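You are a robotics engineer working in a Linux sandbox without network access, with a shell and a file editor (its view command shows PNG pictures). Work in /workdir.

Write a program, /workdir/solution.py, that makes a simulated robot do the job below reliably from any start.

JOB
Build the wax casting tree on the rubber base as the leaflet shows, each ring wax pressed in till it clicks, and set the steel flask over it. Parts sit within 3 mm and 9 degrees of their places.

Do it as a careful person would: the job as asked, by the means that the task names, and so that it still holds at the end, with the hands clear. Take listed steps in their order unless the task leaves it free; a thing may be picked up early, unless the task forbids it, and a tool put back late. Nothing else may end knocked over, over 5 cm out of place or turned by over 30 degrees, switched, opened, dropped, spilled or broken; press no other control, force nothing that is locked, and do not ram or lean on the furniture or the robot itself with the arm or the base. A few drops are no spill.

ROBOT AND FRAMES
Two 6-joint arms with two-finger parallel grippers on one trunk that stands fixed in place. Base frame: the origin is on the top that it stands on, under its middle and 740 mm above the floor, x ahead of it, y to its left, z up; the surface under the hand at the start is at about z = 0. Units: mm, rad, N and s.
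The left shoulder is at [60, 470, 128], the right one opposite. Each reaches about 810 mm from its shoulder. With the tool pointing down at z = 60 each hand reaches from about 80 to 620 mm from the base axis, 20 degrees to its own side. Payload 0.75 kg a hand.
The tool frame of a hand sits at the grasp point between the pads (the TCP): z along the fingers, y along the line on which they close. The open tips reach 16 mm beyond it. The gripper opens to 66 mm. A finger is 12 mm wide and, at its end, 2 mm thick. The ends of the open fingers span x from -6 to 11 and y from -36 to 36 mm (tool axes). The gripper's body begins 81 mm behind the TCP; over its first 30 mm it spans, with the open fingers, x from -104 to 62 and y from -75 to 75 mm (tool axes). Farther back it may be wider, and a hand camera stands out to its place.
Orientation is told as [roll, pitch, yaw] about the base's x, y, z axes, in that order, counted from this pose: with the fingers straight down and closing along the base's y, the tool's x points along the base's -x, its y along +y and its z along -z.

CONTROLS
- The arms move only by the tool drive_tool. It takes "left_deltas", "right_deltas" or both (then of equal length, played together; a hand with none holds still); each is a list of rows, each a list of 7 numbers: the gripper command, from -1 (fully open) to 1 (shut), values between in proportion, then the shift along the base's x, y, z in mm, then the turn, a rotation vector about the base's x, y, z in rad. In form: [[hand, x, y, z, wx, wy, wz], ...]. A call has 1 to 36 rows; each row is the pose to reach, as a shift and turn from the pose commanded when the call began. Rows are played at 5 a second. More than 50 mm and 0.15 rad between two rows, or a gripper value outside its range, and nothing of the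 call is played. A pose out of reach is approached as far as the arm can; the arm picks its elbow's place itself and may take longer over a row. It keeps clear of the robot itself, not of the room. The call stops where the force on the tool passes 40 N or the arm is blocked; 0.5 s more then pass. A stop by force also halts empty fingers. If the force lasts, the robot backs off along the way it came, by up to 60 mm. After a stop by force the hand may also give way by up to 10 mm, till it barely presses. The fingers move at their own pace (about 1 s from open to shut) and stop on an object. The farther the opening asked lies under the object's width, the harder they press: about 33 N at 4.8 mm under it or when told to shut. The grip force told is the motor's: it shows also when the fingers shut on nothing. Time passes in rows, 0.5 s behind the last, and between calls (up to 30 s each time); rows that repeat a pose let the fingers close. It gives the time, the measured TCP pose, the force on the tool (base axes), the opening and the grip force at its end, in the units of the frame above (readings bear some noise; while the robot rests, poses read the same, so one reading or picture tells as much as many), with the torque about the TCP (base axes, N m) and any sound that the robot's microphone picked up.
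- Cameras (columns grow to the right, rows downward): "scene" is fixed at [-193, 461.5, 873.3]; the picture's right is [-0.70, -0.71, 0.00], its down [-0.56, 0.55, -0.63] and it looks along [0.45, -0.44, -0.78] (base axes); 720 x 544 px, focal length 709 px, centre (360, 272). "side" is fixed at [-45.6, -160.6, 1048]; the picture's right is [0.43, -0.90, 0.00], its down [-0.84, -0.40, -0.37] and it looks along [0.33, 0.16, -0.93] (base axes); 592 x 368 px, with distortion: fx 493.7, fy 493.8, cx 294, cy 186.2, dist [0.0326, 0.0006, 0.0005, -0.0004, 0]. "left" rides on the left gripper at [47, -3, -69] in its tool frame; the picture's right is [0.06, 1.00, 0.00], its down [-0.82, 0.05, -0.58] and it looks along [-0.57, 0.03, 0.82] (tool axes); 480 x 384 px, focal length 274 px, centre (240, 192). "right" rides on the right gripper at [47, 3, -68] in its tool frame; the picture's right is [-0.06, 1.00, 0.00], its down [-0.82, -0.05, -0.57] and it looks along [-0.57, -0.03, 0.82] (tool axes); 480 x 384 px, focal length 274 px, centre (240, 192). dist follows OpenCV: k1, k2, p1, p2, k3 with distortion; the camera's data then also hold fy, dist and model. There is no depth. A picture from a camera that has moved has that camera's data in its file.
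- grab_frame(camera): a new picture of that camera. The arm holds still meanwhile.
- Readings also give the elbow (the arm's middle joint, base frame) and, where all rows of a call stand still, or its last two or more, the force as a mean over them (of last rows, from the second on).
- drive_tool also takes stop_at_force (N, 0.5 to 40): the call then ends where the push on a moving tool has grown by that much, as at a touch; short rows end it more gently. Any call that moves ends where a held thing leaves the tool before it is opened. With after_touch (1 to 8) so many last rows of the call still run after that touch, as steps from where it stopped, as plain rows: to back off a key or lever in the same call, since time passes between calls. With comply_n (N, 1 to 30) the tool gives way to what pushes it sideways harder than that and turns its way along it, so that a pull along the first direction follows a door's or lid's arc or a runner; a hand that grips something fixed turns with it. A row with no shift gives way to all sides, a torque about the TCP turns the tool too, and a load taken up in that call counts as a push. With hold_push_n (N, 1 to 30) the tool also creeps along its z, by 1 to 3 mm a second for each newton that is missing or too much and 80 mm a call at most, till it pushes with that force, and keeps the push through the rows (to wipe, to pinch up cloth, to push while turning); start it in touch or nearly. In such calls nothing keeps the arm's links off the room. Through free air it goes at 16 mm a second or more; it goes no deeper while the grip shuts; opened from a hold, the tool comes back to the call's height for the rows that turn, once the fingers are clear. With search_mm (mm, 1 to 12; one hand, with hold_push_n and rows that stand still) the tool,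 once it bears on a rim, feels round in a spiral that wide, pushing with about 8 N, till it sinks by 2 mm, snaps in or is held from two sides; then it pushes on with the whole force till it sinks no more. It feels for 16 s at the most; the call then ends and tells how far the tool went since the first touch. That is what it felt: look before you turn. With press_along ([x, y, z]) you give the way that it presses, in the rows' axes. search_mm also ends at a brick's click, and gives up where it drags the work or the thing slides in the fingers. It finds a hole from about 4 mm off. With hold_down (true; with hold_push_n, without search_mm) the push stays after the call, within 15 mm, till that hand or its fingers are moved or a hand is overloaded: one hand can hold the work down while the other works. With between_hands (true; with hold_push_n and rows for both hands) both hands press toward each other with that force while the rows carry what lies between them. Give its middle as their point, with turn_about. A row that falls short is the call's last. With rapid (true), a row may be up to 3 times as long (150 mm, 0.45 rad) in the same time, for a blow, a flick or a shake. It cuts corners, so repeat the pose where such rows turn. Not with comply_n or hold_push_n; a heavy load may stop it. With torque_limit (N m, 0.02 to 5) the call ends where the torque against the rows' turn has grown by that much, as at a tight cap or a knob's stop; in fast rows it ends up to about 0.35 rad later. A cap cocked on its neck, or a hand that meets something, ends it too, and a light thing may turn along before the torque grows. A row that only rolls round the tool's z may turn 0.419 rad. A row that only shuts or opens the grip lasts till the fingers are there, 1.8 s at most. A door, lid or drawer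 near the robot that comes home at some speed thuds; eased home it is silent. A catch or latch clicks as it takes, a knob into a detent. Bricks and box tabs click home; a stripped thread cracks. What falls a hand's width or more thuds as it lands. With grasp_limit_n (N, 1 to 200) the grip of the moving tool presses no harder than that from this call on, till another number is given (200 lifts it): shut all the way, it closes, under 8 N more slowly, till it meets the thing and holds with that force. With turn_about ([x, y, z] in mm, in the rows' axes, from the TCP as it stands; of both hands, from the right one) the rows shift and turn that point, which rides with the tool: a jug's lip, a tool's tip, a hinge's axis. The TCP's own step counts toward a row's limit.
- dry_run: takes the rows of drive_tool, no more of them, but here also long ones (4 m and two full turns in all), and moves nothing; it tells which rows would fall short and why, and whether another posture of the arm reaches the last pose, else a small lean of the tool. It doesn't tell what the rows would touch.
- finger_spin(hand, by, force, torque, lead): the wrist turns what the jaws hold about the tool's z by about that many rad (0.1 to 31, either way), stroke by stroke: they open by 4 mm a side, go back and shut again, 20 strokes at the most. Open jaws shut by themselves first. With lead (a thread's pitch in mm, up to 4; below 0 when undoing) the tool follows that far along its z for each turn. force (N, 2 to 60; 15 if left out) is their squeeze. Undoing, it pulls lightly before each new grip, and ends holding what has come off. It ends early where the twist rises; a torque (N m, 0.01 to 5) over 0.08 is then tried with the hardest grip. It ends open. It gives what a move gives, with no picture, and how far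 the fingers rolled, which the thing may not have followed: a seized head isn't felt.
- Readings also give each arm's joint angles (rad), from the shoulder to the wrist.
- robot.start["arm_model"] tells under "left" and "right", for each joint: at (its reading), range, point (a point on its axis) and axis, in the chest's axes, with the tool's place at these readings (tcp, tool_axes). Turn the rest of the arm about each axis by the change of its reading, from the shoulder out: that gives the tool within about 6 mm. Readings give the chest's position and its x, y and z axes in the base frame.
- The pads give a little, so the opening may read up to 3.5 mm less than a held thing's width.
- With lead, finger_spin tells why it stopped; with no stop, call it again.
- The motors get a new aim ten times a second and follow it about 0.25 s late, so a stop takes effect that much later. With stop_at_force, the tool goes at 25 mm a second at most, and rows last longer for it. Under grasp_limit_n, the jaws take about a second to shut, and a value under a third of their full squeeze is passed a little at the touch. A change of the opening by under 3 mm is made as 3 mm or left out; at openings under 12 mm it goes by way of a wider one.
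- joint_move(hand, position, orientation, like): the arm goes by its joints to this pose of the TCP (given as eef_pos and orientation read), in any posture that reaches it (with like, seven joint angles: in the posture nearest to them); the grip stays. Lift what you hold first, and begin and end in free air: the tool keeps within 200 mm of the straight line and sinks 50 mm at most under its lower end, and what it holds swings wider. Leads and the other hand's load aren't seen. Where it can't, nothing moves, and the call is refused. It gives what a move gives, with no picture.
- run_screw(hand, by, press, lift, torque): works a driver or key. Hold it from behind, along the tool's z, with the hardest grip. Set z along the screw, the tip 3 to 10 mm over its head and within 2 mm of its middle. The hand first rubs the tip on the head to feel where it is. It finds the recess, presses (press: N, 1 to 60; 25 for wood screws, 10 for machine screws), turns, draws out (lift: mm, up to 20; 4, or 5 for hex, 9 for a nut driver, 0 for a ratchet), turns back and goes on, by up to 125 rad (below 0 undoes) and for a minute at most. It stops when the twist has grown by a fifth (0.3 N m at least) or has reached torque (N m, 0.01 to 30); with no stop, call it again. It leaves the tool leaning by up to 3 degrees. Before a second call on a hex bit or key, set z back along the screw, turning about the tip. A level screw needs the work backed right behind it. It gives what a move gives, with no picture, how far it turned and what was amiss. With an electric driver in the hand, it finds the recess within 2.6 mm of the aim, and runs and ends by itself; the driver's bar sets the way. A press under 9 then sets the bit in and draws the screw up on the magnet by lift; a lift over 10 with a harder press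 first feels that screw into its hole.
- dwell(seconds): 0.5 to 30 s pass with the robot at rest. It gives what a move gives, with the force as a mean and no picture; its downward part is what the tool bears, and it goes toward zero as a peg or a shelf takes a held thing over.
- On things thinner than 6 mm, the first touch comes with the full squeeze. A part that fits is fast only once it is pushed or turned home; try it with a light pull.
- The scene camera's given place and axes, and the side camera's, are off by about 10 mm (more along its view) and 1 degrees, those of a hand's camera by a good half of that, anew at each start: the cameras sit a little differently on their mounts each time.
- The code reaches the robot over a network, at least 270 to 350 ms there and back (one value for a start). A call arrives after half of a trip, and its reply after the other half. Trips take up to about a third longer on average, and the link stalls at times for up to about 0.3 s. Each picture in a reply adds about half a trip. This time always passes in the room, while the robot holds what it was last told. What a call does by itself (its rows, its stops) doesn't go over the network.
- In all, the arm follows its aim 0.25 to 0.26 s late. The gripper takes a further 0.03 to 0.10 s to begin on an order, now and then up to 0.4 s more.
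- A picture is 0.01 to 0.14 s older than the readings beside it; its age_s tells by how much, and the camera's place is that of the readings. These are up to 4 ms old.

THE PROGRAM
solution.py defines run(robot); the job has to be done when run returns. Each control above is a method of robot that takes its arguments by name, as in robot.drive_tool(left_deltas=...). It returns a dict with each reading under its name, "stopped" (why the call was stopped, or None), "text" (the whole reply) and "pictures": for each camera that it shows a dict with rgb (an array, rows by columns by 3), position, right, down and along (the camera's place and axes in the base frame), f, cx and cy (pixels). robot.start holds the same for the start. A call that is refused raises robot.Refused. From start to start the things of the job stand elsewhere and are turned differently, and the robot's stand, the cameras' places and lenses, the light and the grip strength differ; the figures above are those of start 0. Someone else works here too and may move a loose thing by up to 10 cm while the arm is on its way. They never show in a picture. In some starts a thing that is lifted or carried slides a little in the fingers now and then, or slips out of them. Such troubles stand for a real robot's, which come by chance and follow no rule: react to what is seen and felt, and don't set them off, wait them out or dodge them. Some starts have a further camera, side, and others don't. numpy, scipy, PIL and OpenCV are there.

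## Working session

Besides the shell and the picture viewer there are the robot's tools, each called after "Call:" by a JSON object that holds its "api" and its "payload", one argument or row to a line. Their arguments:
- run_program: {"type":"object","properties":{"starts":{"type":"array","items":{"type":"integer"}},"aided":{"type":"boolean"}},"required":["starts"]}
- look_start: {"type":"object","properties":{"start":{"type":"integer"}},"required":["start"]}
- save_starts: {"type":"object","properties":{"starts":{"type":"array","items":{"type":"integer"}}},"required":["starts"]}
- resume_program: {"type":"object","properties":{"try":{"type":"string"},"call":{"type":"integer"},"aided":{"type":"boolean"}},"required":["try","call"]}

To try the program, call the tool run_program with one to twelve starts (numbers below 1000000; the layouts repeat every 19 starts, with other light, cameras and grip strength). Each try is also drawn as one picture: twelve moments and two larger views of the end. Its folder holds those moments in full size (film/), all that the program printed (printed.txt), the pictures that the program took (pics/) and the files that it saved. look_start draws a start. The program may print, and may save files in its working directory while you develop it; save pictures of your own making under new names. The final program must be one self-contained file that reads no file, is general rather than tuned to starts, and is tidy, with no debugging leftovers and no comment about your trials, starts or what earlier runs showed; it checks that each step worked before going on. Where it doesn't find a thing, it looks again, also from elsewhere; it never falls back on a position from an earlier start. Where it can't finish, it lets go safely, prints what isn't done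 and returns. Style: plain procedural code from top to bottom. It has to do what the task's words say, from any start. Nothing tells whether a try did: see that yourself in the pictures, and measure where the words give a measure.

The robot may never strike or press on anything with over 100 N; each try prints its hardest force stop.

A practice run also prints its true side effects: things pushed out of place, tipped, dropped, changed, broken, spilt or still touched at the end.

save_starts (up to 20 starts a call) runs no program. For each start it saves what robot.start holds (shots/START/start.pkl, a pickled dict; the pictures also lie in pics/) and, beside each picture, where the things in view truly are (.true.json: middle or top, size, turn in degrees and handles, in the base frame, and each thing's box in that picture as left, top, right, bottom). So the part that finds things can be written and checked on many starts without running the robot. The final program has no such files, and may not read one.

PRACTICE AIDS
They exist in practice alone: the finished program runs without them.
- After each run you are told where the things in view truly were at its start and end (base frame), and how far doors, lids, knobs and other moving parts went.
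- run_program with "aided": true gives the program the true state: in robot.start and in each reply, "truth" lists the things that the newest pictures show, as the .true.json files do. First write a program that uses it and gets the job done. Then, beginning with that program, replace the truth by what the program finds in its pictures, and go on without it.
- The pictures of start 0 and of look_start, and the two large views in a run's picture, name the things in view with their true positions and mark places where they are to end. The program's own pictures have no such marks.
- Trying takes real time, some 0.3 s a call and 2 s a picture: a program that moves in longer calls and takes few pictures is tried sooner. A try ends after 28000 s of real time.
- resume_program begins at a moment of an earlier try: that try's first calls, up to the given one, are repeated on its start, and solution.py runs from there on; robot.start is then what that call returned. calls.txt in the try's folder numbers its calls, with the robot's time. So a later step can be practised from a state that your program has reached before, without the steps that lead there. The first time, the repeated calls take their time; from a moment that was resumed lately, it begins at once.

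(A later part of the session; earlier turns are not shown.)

```bash
cd /workdir && cat src/p5*.py src/p6*.py
```

```text
# ---------------------------------------------------------------- keeping clear

# Gripper rail, camera, bracket and wrist in the hand's frame, as lowest and highest corner.
HAND_BOXES = np.array([[(-34, -75, -127), (26, 75, -96)], [(26, -25, -135), (59, 25, -79)],
                       [(-108, -30, -165), (-30, 30, -116)], [(-35, -40, -245), (35, 40, -127)]], float)


def other(arm):
    return world.arms[arm is world.arms[0]]


def cloud_of(things):
    return np.concatenate([apply(place(t), t.shape.cloud) for t in things])


def obstacles(arm):
    """Points on everything but what the arm holds, and on the other hand."""
    hand = np.concatenate([box(*corners.T.ravel())[::9, 0] for corners in HAND_BOXES])
    return np.r_[cloud_of(all_but(*world.astray, *load(arm)) + tree()), apply(other(arm).T, hand)]


def outside(margins):
    return norm(np.maximum(margins, 0)) + np.minimum(margins.max(-1), 0)


def elbow_room(arm, hand):
    """How far the upper arm and the wrist stay inside the table's edge, beyond which a wall may stand."""
    q = joints(arm, hand @ inv(TIPS)) - arm.errors[:6]
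    outward = max(arm.side * UPPER_ARM[2] * np.sin(q[1]) * np.sin(q[0]),
                  arm.side * (apply(hand, [-40, 0, -140]) - arm.shoulder)[1] + 30)
    return 90 - outward


def clearance(arm, hand, opening, points):
    """The room left around the fingers, and around the rest of the hand and the forearm."""
    origins = chain(arm, joints(arm, hand @ inv(TIPS)))[0]
    elbow, forearm = origins[2], origins[3] - origins[2]
    tall = points[points[:, 2] > origins[3, 2] - 110] - elbow
    body = norm(tall - np.outer(np.clip(tall @ forearm / FOREARM ** 2, 0, 1), forearm)).min(initial=99) - 45
    body = min(body, 10 + 4 * (elbow_room(arm, hand) - 10))
    local = apply(inv(hand), points)
    local = local[(abs(local - [-25, 0, -110]) < [125, 115, 160]).all(1)]
    for low, high in HAND_BOXES:
        body = min(body, outside(np.maximum(low - local, local - high)).min(initial=99),
                   hand[2, 3] + np.minimum(hand[2, :3] * low, hand[2, :3] * high).sum())
    x, y, z = local.T
    y = abs(y) - opening / 2
    x0, x1, y0, y1 = (np.interp(-z, [-s[4] for s in FINGER], [s[k] for s in FINGER]) for k in range(4))
    margins = np.c_[np.maximum(x0 - x, x - x1), np.maximum(y0 - y, y - y1), np.maximum(z, -96 - z)]
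    return outside(margins).min(initial=99), body


def raised(arm, hand, height, inward=0.):
    """The pose at another height, moved toward or away from the shoulder as far as the arm needs."""
    toward = np.r_[arm.shoulder[:2] - hand[:2, 3], 0]
    poses = [shift(*toward / norm(toward) * (inward + d) + (height - hand[2, 3]) * UP) @ hand
             for d in sorted(range(-160, 130, 5), key=abs)]
    return next((T for T in poses if joint_room(arm, T) > -.02 and elbow_room(arm, T) > 13), poses[0])


def route_room(arm, poses, points, near):
    """The room for the hand and its load, step by step on the way through these poses."""
    carried = apply(inv(arm.T), cloud_of(load(arm)))[::5] if load(arm) else np.zeros((1, 3))
    rooms = []
    for q in subdivide(np.array([joints_for(arm, T) for T in poses]), .09):
        hand = true_hand(arm, chain(arm, np.clip(q, JOINT_LOW, JOINT_HIGH))[2])
        cargo = apply(hand, carried)
        rooms.append(min(25, cargo[:, 2].min(), near.query(cargo, distance_upper_bound=25)[0].min(),
                         *clearance(arm, hand, arm.opening, points)))
        if rooms[-1] < min(rooms[0], 0):
            break
    return rooms


def climb(arm, hand, height):
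    return [hand] + [raised(arm, hand, z) for z in np.linspace(hand[2, 3], max(height, hand[2, 3]), 4)[1:]]


def travel(arm, goal):
    """Goes up, across as low as is safe, and down to the goal."""
    points, lowest = obstacles(arm), max(min(arm.T[2, 3], goal[2, 3]), 55)
    near, routes, safe = cKDTree(points), [], lowest
    if apart(arm.T, goal) > 80:  # high enough for loose things, wherever someone may have put them
        line = np.linspace(arm.T[:2, 3], goal[:2, 3])
        hanging = arm.T[2, 3] - cloud_of(load(arm))[:, 2].min() if load(arm) else 0
        safe = max([lowest] + [cloud_of([t])[:, 2].max() + hanging + 20 for t in world.things
                               if t.rest and norm(line - t.T[:2, 3]).min() < t.shape.radius + 170])
    heights = [*np.arange(safe, 330, 30), *np.arange(safe - 20, lowest, -30)]
    for inward, height in [(d, h) for d in (0, 60, -60, 140) for h in heights]:
        up, down = climb(arm, arm.T, height), climb(arm, goal, height)
        across = [up[-1], *[raised(arm, T, T[2, 3], inward) for T in (up[-1], down[-1]) if inward], down[-1]]
        room = min(route_room(arm, across, points, near))
        for rooms in [route_room(arm, leg, points, near) for leg in (up, down) if room > 0]:
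            if min(rooms) < min(rooms[0] - 3, 8):
                room = min(room, *rooms)
        routes.append((room, up + across + down[::-1]))
        if room > 21:
            break
    room, poses = max(routes, key=first)
    if room < 2:
        raise Trouble('there is no clear way for the arm')
    pin_aim(arm)
    poses = [T for T, before in zip(poses[1:-1], poses) if norm(diff(T, before)) > .01] + [goal]
    move(arm, [joints_for(arm, T) - arm.lag.mean(0) for T in poses], 30 if load(arm) else 42)


def steer(arm, goal, step=6., free=True):
    """Moves the hand straight to the goal, leading each joint by the lag that it has in that direction."""
    way = diff(goal, arm.T)
    count = int(max(norm(way[:3]) / step, norm(way[3:]) / .06)) + 1
    path = np.array([joints_for(arm, nudge(arm.T, way * k / count)) for k in range(count + 1)])
    if abs(np.diff(path, axis=0)).max() > .5:
        raise Trouble('the arm cannot follow a straight line there')
    rising = .5 + np.clip((path[-1] - path[0]) / .003, -.5, .5)
    share = np.array([1 - rising, rising])
    move(arm, np.r_[path, path[-1:]] - (share * arm.lag).sum(0))
    if free:
        arm.lag += .35 * share * np.clip(joints(arm, arm.read) - path[-1], -.02, .02)


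def settle_at(arm, goal, tolerance=1., tries=3, **how):
    for _ in range(tries):
        steer(arm, goal, **how)
        if norm(diff(arm.T, goal) * [1, 1, .6, 30, 30, 30]) < tolerance:
            break


def park(arm):
    if norm(arm.T[:3, 3] - view_pose(arm, *PARKED)[:3, 3]) > 40:
        travel(arm, view_pose(arm, *PARKED))


# ---------------------------------------------------------------- planning

TILTS = (0, .25, -.25, .5, -.5)
ROUND = np.arange(12) * PI / 6
RINGS = ('blue', 'green', 'purple')
# The turns after which each kind of thing is the same as before.
SYMMETRIES = dict(rod=QUARTERS, runner=QUARTERS, flask=[turn(z=a) for a in ROUND],
                  spacer=[turn(z=a) @ flip for a in ROUND for flip in (shift(), shift(z=34) @ turn(x=PI))],
                  **{kind: QUARTERS[::2] for kind in RINGS})
SOCKETS = [(0, BRANCH), (BRANCH, 0), (-BRANCH, 0), (0, -BRANCH)]  # from the back to the front


def fan(point, yaws, tilts, width, depth=0., cost=0.):
    """Grasps about a point of a thing: the hand's pose in the thing's frame, the width, and a price."""
    return [Record(T=point @ turn(z=yaw) @ turn(y=tilt) @ DOWN @ shift(z=depth), width=width, cost=cost)
            for yaw in yaws for tilt in tilts]


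def grasps(kind):
    """Deep grasps come cheaper. What lies flat is taken at half a right angle, so that the opposite lean stands it up."""
    square, across, steep = ROUND[::3], ROUND[3::6], (1.25, PI / 2, 1.9)
    if kind == 'rod':
        return (fan(shift(z=33), square, TILTS, 8.) + fan(shift(z=33), square, [.785], 8., -1)
                + fan(shift(z=38), square, steep, 8., 1.5))
    if kind == 'runner':
        found = [g for tilt in TILTS for g in fan(shift(z=2.2 + 5 * abs(tilt)), square + PI / 4, [tilt], 23.4)]
        for socket in [quarter @ shift(BRANCH, 0, 6) for quarter in QUARTERS]:
            found += fan(socket, ROUND[[0, 1, 5, 6, 7, 11]], TILTS + (.8, -.8), 10.2, 2.5, 14)
            found += fan(socket @ turn(x=PI), (0, PI), (.95, -.95), 10.2, 1, 14)
            found += fan(socket @ turn(x=PI), (0, PI), (0, .5, -.5, 1.5, -1.5, 2, -2), 10.2, 2.5, 40)
        return found
    if kind == 'spacer':
        return [g for end in SYMMETRIES[kind][:2] for z in (20, 26)
                for g in fan(end @ shift(z=z), ROUND, TILTS + (.785,), 17.8, 3, (z - 20) / 3)
                ] + fan(shift(z=17), ROUND, [PI / 2], 17.8, 6)
    if kind == 'flask':
        return [g for bearing in ROUND for g in fan(turn(z=bearing) @ shift(0, 43.7, 102), (0, PI), TILTS, 2.7)]
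    found = fan(shift(z=-3.7), across, TILTS, 21.3, 4.5) + fan(shift(z=-3.7), across, TILTS + (.65, .785), 21.3, 0, 2)
    found += fan(shift(z=-3), across, [.95], 21.3, .6, 2)
    for roll in (0, .4, -.4):
        price = 2 + 5 * abs(roll)
        found += fan(turn(y=roll) @ shift(z=3), across, [2.15], 21.3, .6, price)
        found += fan(turn(y=roll + PI) @ shift(z=-3.7), across, [.785], 21.3, 0, price)
        for side in (roll, roll + PI):
            found += fan(turn(y=side), across, steep, 21.3, 1.4, price)
            found += fan(turn(y=side) @ shift(x=9.2), across, [PI / 2], 2.8, 1.8, price + 12)
    height, width = dict(blue=(-3, 7.4), green=(2, 9.8), purple=(5, 14))[kind]
    return found + fan(shift(z=height), (0, PI), TILTS, width)


def pose_cost(arm, hand, opening, points, rise, slack=0.):
    """How awkward a pose of the hand is; infinite where it is out of reach or would touch something."""
    lean = np.arccos(np.clip(-hand[2, 2], -1, 1))
    if lean > 1 + .15 * slack or hand[2, 3] + slack < abs(hand[2, :2]) @ [4.9, opening / 2]:
        return np.inf
    room = min(joint_room(arm, hand), joint_room(arm, shift(z=rise) @ hand)) + .04 * slack
    if room < .03 or elbow_room(arm, shift(z=rise) @ hand) < 8 - 6 * slack:
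        return np.inf
    by_fingers, by_body = np.add(clearance(arm, hand, opening, points), [2.3 * slack, 6 * slack])
    if by_fingers < .8 or by_body < 10:
        return np.inf
    return .4 / room + 16 / (by_fingers + 1) + 40 / by_body + 5 * lean - hand[2, 0] + 8 * abs(hand[2, 1])


def surroundings(spot, *ignored):
    """Points on the things around a spot, thinned out with distance."""
    points = cloud_of(all_but(*ignored))
    return np.r_[points[norm(points[:, :2] - spot) < 70], points[::7]]


def options(thing, poses, margin, rise, slack=0.):
    """The ways in which an arm can hold a thing at one of the poses, the least awkward first."""
    points, found = surroundings(poses[0][:2, 3], thing), []
    for grasp in grasps(thing.kind):
        for arm in world.arms:
            cost, k = min((pose_cost(arm, T @ grasp.T, grasp.width + margin, points, rise, slack), k)
                          for k, T in enumerate(poses))
            if cost < np.inf:
                found.append(Record(cost=cost + grasp.cost, arm=arm, grasp=grasp, thing=thing, goal=poses[k],
                                    opening=grasp.width + margin, exit=UP, rest=None))
    return sorted(found, key=lambda way: way.cost)


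def ways_to_take(thing, slack):
    """The options for picking a thing up, each with a direction in which it and the hand come clear."""
    points, body, found = surroundings(thing.T[:2, 3], thing), cloud_of([thing]), []
    exits = [(0, UP)]
    if not thing.rest:
        near = cKDTree(points)
        exits = sorted(((sum(near.query(body + s * way)[0].min() < 2.5 for s in range(8, 60, 4)) - way[2], way)
                        for way in np.r_[[UP], .6 * circle(12) + .8 * UP, .8 * circle(12) + .6 * UP]), key=first)
    for way in options(thing, [thing.T], 12 - 4 * slack, 35, slack):
        for price, way.exit in exits[:12]:
            if all(pose_cost(way.arm, shift(*s * way.exit) @ thing.T @ way.grasp.T, way.opening, points, 0, slack)
                   < np.inf for s in (8, 20, 35)):
                way.cost += 4 * price
                found.append(way)
                break
    return found


def free_spots(thing, *ends):
    """Spots of the table with room for a thing, those nearest to the given poses first."""
    spots = grid(20, 480, -400, 400, 20)
    room = cKDTree(cloud_of(all_but(thing))[:, :2]).query(spots)[0] - min(thing.shape.radius, 46)
    detour = sum(norm(spots - T[:2, 3]) ** 2 for T in ends) ** .5 + 4 * np.maximum(45 - room, 0)
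    return spots[room > 16][np.argsort(detour[room > 16])]


def good_rests(kind):
    """The ways to leave a thing on the table, as (name, pose) with each of its like sides up."""
    found = {}
    for rest, (lie, _) in RESTS[kind].items():
        if rest == ('lying' if kind in RINGS + ('rod',) else 'upright'):
            found.update({tuple((lie @ S)[2].round(2)): (rest, lie @ S) for S in SYMMETRIES[kind]})
    return list(found.values())


def best_way(ways, T, points):
    """Of these ways to hold a thing, the one that suits the pose T best, with the cost of both."""
    return min(((w.cost + pose_cost(w.arm, T @ w.grasp.T, w.grasp.width + 12, points, 35), w) for w in ways), key=first)


def plan_relay(takes, mounts):
    """Where to set a thing down so that it can be taken again, by either arm, in a way that mounts it."""
    thing, plans = takes[0].thing, []
    reach = 560 + 44 * (thing.kind == 'flask')
    for rest, lie in good_rests(thing.kind):
        now, later = ([w for w in ways if (lie @ w.grasp.T)[2, 2] < -.54][:30] for ways in (takes, mounts))
        spots = [spot for spot in free_spots(thing, thing.T, world.base.T)
                 if all(any(norm(spot - w.arm.shoulder[:2]) < reach for w in ways) for ways in (now, later))]
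        for spot in spots[:12] + spots[12:200:8]:
            points = surroundings(spot, thing)
            for T in [on_table(*spot, yaw) @ lie for yaw in ROUND]:
                price = best_way(later, T, points)[0]
                if price < min((plan.cost for plan in plans), default=np.inf):
                    cost, way = best_way(now, T, points)
                    plans.append(Record(**{**vars(way), 'cost': cost + price, 'goal': T, 'rest': rest}))
    return plans


def plan_move(things, seat, rise):
    """The best next move for one of these things: to the seat, to a resting pose, or else just into the open."""
    for slack in (0, .5, 1):
        plans, choices = [], []
        for thing in things:
            takes = ways_to_take(thing, slack)
            turns = QUARTERS if slack and thing.kind in RINGS else SYMMETRIES[thing.kind]
            mounts = options(thing, [seat @ S for S in turns], 0, rise, slack)
            mounts = [way for way in mounts if way.grasp.cost < 10]
            for take in takes:
                plans += [Record(**{**vars(take), 'cost': take.cost + way.cost, 'goal': seat}) for way in mounts
                          if way.arm is take.arm and np.array_equal(way.grasp.T, take.grasp.T)]
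                if thing.rest in (None, 'inverted'):
                    plans.append(Record(**{**vars(take), 'cost': take.cost + 40, 'goal': None}))
            if takes and mounts:
                choices.append((takes, mounts))
        for takes, mounts in choices:
            if min((plan.cost for plan in plans), default=np.inf) > takes[0].cost + mounts[0].cost + 16:
                plans += plan_relay(takes, mounts)
        if min((plan.cost for plan in plans), default=np.inf) < np.inf:
            return min(plans, key=lambda plan: plan.cost)
    raise Trouble(f'neither arm can bring the {title(things[0])} to its place')


def choose_front():
    """Turns the base's frame by quarters till a leaning hand comes at the tree most easily from its -y side."""
    def cost(arm, T):
        return min(pose_cost(arm, T @ shift(z=90) @ turn(z=-PI / 2) @ turn(y=.85) @ DOWN, 22, points, 20), 99)

    def effort(T):
        greens = min(sum(cost(arm, T @ shift(*socket)) for socket in SOCKETS)
                     + .005 * sum(norm(t.T[:3, 3] - arm.shoulder) for t in loose('green', 'green'))
                     for arm in world.arms)
        return greens + min(cost(arm, T @ Q) for arm in world.arms for Q in QUARTERS[1::2])

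    base, points = world.base, surroundings(world.base.T[:2, 3], *tree())
    base.T = min((base.T @ Q for Q in QUARTERS), key=effort)
    for thing in load(base):
        thing.T = thing.seat
```

```bash
cd /workdir && cat src/p7*.py
```

```text
# ---------------------------------------------------------------- watching

def free_sight(pic):
    """The part of a picture that the fingers and their load leave free."""
    hiding = fingers(pic) + [(t.shape, pic.hand @ inv(pic.arm.T) @ place(t), t.colour) for t in load(pic.arm)]
    return cv2.erode((render(pic, hiding) == 0).astype(np.uint8), np.ones((5, 5)), borderValue=0)


def find_opening(pic, frames, edge, spread):
    """Near these frames, the pose at which an edge is darkest inside and brightest outside, with that contrast."""
    spots = [shift(*spot) for spot in grid(-spread, spread, -spread, spread, .25)]
    poses = (np.array(frames)[:, None] @ spots).reshape(-1, 4, 4)
    sides = [project(pic, edge * (1 + d / norm(edge).min()) @ poses[:, :3, :3].swapaxes(1, 2) + poses[:, None, :3, 3])
             for d in (-.55, .55)]
    shown = np.minimum(*[sample(free_sight(pic), pixels, cv2.INTER_NEAREST) for pixels in sides])
    inner, outer = (sample(pic.rgb[..., 0].astype(np.float32), pixels) for pixels in sides)
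    merit = (np.tanh(3 * (outer - inner) / (outer + inner + 10)) * shown).mean(1)
    best = poses[merit.argmax()]
    near = (merit > .9 * merit.max()) & (abs(poses - best).max((1, 2)) < 1) & (poses[:, :3, 0] @ best[:3, 0] > .9)
    if not near.any():
        return best, 0.
    offset = np.average([diff(T, best) for T in poses[near]], 0, merit[near] - .9 * merit.max())
    return nudge(best, offset), merit.max()


def find_hole(pic):
    """Turns the base's frame till its square hole lies on the dark square in the picture."""
    base, side = world.base, np.c_[np.full(9, 4.3), np.linspace(-3.6, 3.6, 9), np.zeros(9)]
    frames = [base.T @ shift(z=22) @ turn(z=yaw) for yaw in np.radians(np.arange(-55, 56))]
    hole, contrast = find_opening(pic, frames, np.concatenate([apply(Q, side) for Q in QUARTERS]), 1.5)
    log('hole', f'{contrast:.2f}', diff(hole, frames[55]) * DEG, np.degrees(yaw_of(hole)) % 90)
    base.T = base.T @ turn(z=(yaw_of(inv(base.T) @ hole) + PI / 4) % (PI / 2) - PI / 4)


def find_socket(pic, frame, spread):
    return find_opening(pic, [frame], 2.1 * circle(24), spread)


def refit_rod(pic, rod):
    """The mounted rod leans in its hole; the dark socket in its top shows which way."""
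    if any(t.kind in RINGS for t in load(rod)):
        return True
    plumb = place(rod.owner) @ rod.seat
    top, contrast = find_socket(pic, plumb @ shift(z=76), 4.5)
    x, y, _ = apply(inv(plumb), top[:3, 3]) / 76
    log('refit rod', f'{contrast:.2f}', np.r_[x, y] * 76)
    if contrast > .5:
        rod.T = rod.seat @ turn(-y, x)
    return contrast > .5


def cover(pic, thing):
    """The share of a thing's visible pixels that have its colour; None if it is all but hidden."""
    drawn = render(pic, [(thing.shape, place(thing), thing.colour)] + neighbours(pic, [thing])) == 1
    return (pic.masks[thing.colour][drawn] > .3).mean() if drawn.sum() > 100 and thing.colour in pic.masks else None


def refit(pic, thing, slide=0):
    """Updates a resting or mounted thing from a picture; tells whether it shows there."""
    swivel = 1e-4 if thing.kind in ('base', 'flask', 'spacer') and thing.rest != 'lying' else .1
    reaches = (20, 14, 10, 6, 4, 2) if slide and thing.kind == 'flask' else (8, 6, 4, 2)
    if thing.rest:
        rock = .14 if thing.kind == 'purple' else .01  # it lies on a round head
        anchor = settled(thing) if slide else pose(settled(thing)[:3, :3], thing.T[:3, 3])
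        prior = trust([*((6, 6, 1.5) if slide else (2, 2, .8)), .01, rock, swivel], upright(anchor))
    elif thing.owner is None:
        anchor, prior = thing.T, trust([2, 2, 1, .05, .05, .05])
    elif thing.kind == 'rod':
        return refit_rod(pic, thing)
    else:
        play = .7 if thing.kind == 'spacer' else 2
        anchor = place(thing.owner) @ thing.seat @ turn(z=yaw_of(thing.T))
        prior = trust([play, play, play / 2, .05, .05, swivel])
    result = fit(pic, [thing], prior, slide, reaches, anchor)
    if thing.owner and thing.kind in RINGS and not thing.clicked and result.score < .75:
        for T in [anchor @ turn(z=a) for a in np.arange(-1.4, 1.5, .4)]:
            result = max(result, fit(pic, [thing], prior, slide, reaches, T, T), key=lambda r: r.score)
    log('refit', thing.kind, f'{result.score:.2f} {result.length:.0f}', diff(result.T, place(thing)) * DEG, diff(result.T, anchor)[2:] * DEG[2:])
    if result.score < .55 or result.length < 30:
        return bool(thing.owner) and (cover(pic, thing) or 0) > .8
    put(thing, result.T, thing.owner)
    return True


def refit_held(pic, thing):
    """Updates where a thing sits between the fingers, even if it has slid; tells whether it shows there."""
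    prior = trust([1.5, .4, 1., .04, .06, .04], pic.hand, place(thing))
    result = fit(pic, [thing], prior, 0, (8, 5, 3, 2), pic.hand @ thing.gripped)
    moved = diff(result.T, pic.hand @ thing.gripped)
    strained = moved @ prior @ moved > 9
    if result.score < .72 or strained:
        slid = max((fit(pic, [thing], prior / 25, slide, (18, 14, 10, 8, 5, 3, 2)) for slide in (0, 40)),
                   key=lambda r: r.score * (r.length > 30))
        log('slid?', f'{result.score:.2f} {slid.score:.2f} {moved @ prior @ moved:.1f}')
        if slid.score > result.score + (-.03 if strained else .12):
            result, thing.gripped = slid, inv(pic.hand) @ slid.T
            log('SLID')
    log('held', thing.kind, f'{result.score:.2f} {result.length:.0f}', diff(inv(pic.hand) @ result.T, thing.gripped) * DEG)
    if result.score < .45 or result.length < 30:
        return False
    put(thing, result.T, pic.arm)
    return True


def mark_astray(*things):
    world.astray += [t for t in things if not any(t is u for u in world.astray)]


def lineage(thing):
    return lineage(thing.owner) + [thing] if hasattr(thing, 'kind') else []


def watch(arm, thing=None, slide=0):
    """Looks at what the hand holds, and at a thing with all that it is mounted on."""
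    pic = look(arm)
    for held in load(arm):
        if not refit_held(pic, held):
            raise Trouble(f'the {title(held)} does not show in the fingers')
    unseen = [t for t in lineage(thing) if not refit(pic, t, slide if t.owner is None else slide // 3)]
    if unseen and unseen[-1] is thing:
        mark_astray(*unseen)
        raise Trouble(f'the {title(thing)} does not show where it was')
    return pic


def find_tree_turn(pic):
    """After the base was moved: the turn at which the parts on it fit the picture best."""
    base, found = world.base, []
    for T in [base.T @ turn(z=yaw) for yaw in np.arange(-PI / 2, PI / 2, .1)]:
        base.T = T
        result = fit(pic, load(base), trust([2, 2, 1, .02, .02, .05]))
        found.append((result.score, T @ turn(z=diff(result.T, place(load(base)[0]))[5])))
    base.T = max(found, key=lambda f: f[0])[1]




# ---------------------------------------------------------------- searching

def come_to_rest(thing):
    """Names the way in which a loose thing rests; one that is propped on something gets no name."""
    thing.rest = None
    for rest, (lie, _) in RESTS[thing.kind].items():
        for S in SYMMETRIES[thing.kind]:
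            guess = new_thing(thing.kind, thing.colour, thing.T @ S, rest)
            if (norm(guess.T[2, :3] - lie[2, :3]) < .2 and abs(guess.T[2, 3] - lie[2, 3]) < 3.5
                    and (rest != 'racked' or holder_of(guess)) and apart(guess.T, world.base.T) > 52):
                thing.T, thing.rest = settled(guess), rest
                return


def look_from(arm, view):
    park(other(arm))
    travel(arm, view)
    if not load(arm) and arm.opening < 60:
        set_opening(arm, 66)
    return look(arm)


def views_around(point, count):
    """Poses from which one hand sees a point from near by, and from sides as different as can be."""
    arm, views = min(world.arms, key=lambda a: norm(a.shoulder - point) + .1 * norm(a.T[:3, 3] - point)), []
    points = surroundings(point[:2], *load(arm))
    for grasp in fan(shift(*point), ROUND, (0, .35, -.7), 0):
        for distance in (60, 90, 120, 150):
            hand = grasp.T @ shift(z=-distance)
            if hand[2, 3] > 75 and joint_room(arm, hand) > .05 and min(clearance(arm, hand, 66, points)) > 22:
                views.append((hand, apply(hand, arm.camera[:3, 3]) - point))
                break
    chosen = sorted(views, key=lambda view: norm(diff(view[0], arm.T)[3:]))[:1]
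    while 0 < len(chosen) < count:
        chosen.append(min(views, key=lambda v: max(v[1] @ c[1] / norm(c[1]) for c in chosen) / norm(v[1])))
    return [(arm, hand) for hand, _ in chosen]


def stray_pixels(pic, thing):
    """Where a picture shows a thing's colour and no other known thing accounts for it."""
    known = all_but(thing, *world.astray)
    labels = render(pic, [(t.shape, place(t), t.colour) for t in known])
    alike = np.isin(labels, [k + 1 for k, t in enumerate(known) if t.colour == thing.colour or t.kind == 'leaflet'])
    stray = (pic.masks[thing.colour] > .5) & (cv2.dilate(alike.astype(np.uint8), np.ones((7, 7))) == 0)
    return cv2.morphologyEx(stray.astype(np.uint8), cv2.MORPH_OPEN, np.ones((2, 2)))


def fit_views(pics, thing):
    """Fits a thing's whole pose to several pictures; tells how well it explains them."""
    prior = trust([6, 6, 6, .25, .25, .25])
    for reaches in ((7, 5), (4, 3), (2,)):
        fits = [fit(pic, [thing], prior, 0, reaches) for pic in pics]
        pull = sum((f.info + prior / 9) @ diff(f.T, thing.T) for f in fits)
        thing.T = nudge(thing.T, np.linalg.solve(sum(f.info + prior / 9 for f in fits), pull))
    drawn = np.array([render(pic, [(thing.shape, thing.T, thing.colour)] + neighbours(pic, [thing])) == 1
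                      for pic in pics])
    right = (drawn & [pic.masks[thing.colour] > .5 for pic in pics]).sum()
    overlap = right / ((drawn | [pic.stray for pic in pics]).sum() + 1)
    return (overlap + sum(f.score * f.length for f in fits) / (sum(f.length for f in fits) + 20)) / 2


def make_out(pics, thing, point):
    """The pose, however it is turned, in which a thing near the point explains the pictures; or None."""
    shape = thing.shape
    for margin in (45, 12):
        rays = []
        for pic in pics:
            middle, distance = project(pic, point), norm(point - pic.T[:3, 3])
            near = norm(np.indices(pic.luma.shape).T.swapaxes(0, 1) - middle[::-1]) * distance / pic.f
            pic.stray = (stray_pixels(pic, thing) > 0) & (near < shape.radius + margin)
            if pic.stray.sum() > 40:
                way = ray(pic, np.argwhere(pic.stray).mean(0)[::-1])
                rays.append((pic, (np.eye(3) - np.outer(way, way) / (way @ way)) * pic.stray.sum() * distance ** 2))
        if len(rays) < 2:
            return None
        point = np.linalg.lstsq(sum(A for _, A in rays), sum(A @ pic.T[:3, 3] for pic, A in rays), rcond=None)[0]
    random = np.random.default_rng(0)
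    area = norm(np.cross(shape.quads[:, 2] - shape.quads[:, 0], shape.quads[:, 3] - shape.quads[:, 1]))
    body = random.choice(shape.centres, 110, p=area / area.sum())
    turns, misfit = Rotation.random(2500, random).as_matrix(), 0
    for pic, _ in rays:
        pixels = project(pic, (body - body.mean(0)) @ turns.swapaxes(1, 2) + point).astype(np.float32)
        seen = random.choice(np.argwhere(pic.stray)[:, ::-1], 40).astype(np.float32)
        gap = cv2.distanceTransform((pic.masks[thing.colour] < .5).astype(np.uint8), cv2.DIST_L2, 3)
        misfit += np.minimum(sample(gap, pixels), 5).mean(1) + np.mean([norm(pixels - s).min(1) for s in seen], 0)
    guesses = []
    for R in turns[np.argsort(misfit)[[*range(12), *range(12, 60, 4)]]]:
        thing.T = pose(R, point - R @ body.mean(0))
        guesses.append((fit_views(pics, thing), thing.T))
    thing.T = max(guesses, key=first)[1]
    merit = fit_views(pics, thing)
    log('make_out', thing.kind, point, f'{merit:.2f}', np.sort([g[0] for g in guesses])[::-3], thing.T[:3, 3], thing.T[2, :3])
    return thing.T if merit > .55 else None


def inspect(thing, point):
    """Looks at a spot from all sides; if the thing lies there, notes how, and tells so."""
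    pics, before = [look_from(*view) for view in views_around(point, 4)], thing.T
    if make_out(pics, thing, point) is None:
        thing.T = before
        return False
    if thing.kind == 'rod':  # only its socket tells its ends apart
        thing.T = max((thing.T, thing.T @ shift(z=76) @ turn(x=PI)), key=lambda T: max(
            [find_socket(pic, T @ shift(z=76), 1)[1] for pic in pics if apply(inv(T), pic.T[:3, 3])[2] > 100] or [.2]))
    come_to_rest(thing)
    return True


def recognise_again(pics, thing):
    """Takes over the pose of such a thing if the newest picture shows one that rests free; tells whether it does."""
    world.things = all_but(thing)
    if thing.kind == 'flask':
        found = [find_flask(pics[-4:], grid(-40, 600, -520, 520, 5))] if len(pics) > 2 else []
    else:
        near = cKDTree(cloud_of(all_but(*world.astray))[:, :2])
        found = [t for t in detect(pics[-1], thing.colour) if t.kind == 'base' or t.merit > .78 and t.kind != 'rod'
                 and t.rest != 'racked' and near.query(cloud_of([t])[:, :2])[0].min() > 6]
    world.things.append(thing)
    found = [t for t in found if t and t.kind == thing.kind]
    if found:
        match = min(found, key=lambda t: apart(t.T, thing.T))
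        keep_turn = turn(z=yaw_of(thing.T) - yaw_of(match.T)) if thing.kind == 'base' else shift()
        thing.T, thing.rest = settled(match) @ keep_turn, match.rest
    return bool(found)


def search(thing):
    """Finds a thing again that is not where it was thought to be: first near by, then all over the table."""
    last = apply(place(thing), thing.shape.middle)
    if thing.owner:
        for view in views_around(last, 4):
            pic = look_from(*view)
            if [refit(pic, t, 8) for t in lineage(thing)][-1]:
                return
        put(thing, place(thing), None)
        mark_astray(*[t for t in load(thing) if not t.clicked])
    arm = min(world.arms, key=lambda a: norm(a.T[:2, 3] - last[:2]))
    x, y, _ = last - arm.shoulder
    views = [(arm, view_pose(arm, aside - arm.side * np.arctan2(y, x), np.clip(np.hypot(x, y) + out, 220, 490),
                             180, swivel, .1, 0))
             for aside, out, swivel in ((0, 30, 0), (-.15, -30, 1), (.15, -30, -1), (0, -70, 0))]
    views += [(a, view_pose(a, *view) @ turn(z=swivel))
              for swivel in (.3, -.3) for a in (arm, other(arm)) for view in VIEWS]
    pics, inspected = [], []
    for view in views:
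        pics = pics[-3:] + [look_from(*view)]
        if recognise_again(pics, thing):
            if thing is world.base and load(thing):
                find_tree_turn(pics[-1])
            return log('FOUND', thing.kind, thing.rest, thing.T[:3, 3])
        if thing.kind not in ('base', 'flask'):
            stray = stray_pixels(pics[-1], thing)
            count, blobs, _, centres = cv2.connectedComponentsWithStats(cv2.dilate(stray, np.ones((7, 7))))
            for k in range(1, count):
                spot = ground(pics[-1], centres[k], 15)
                area = stray[blobs == k].sum() * (norm(spot - pics[-1].T[:3, 3]) / pics[-1].f) ** 2
                if (area > .2 * thing.shape.radius ** 2 and -100 < spot[0] < 620 and abs(spot[1]) < 560
                        and sum(norm(spot - s) < 40 for s in inspected) < 2):
                    inspected.append(spot)
                    if inspect(thing, spot):
                        return log('FOUND', thing.kind, thing.rest, thing.T[:3, 3])
    raise Trouble(f'the {title(thing)} is nowhere to be seen')
```

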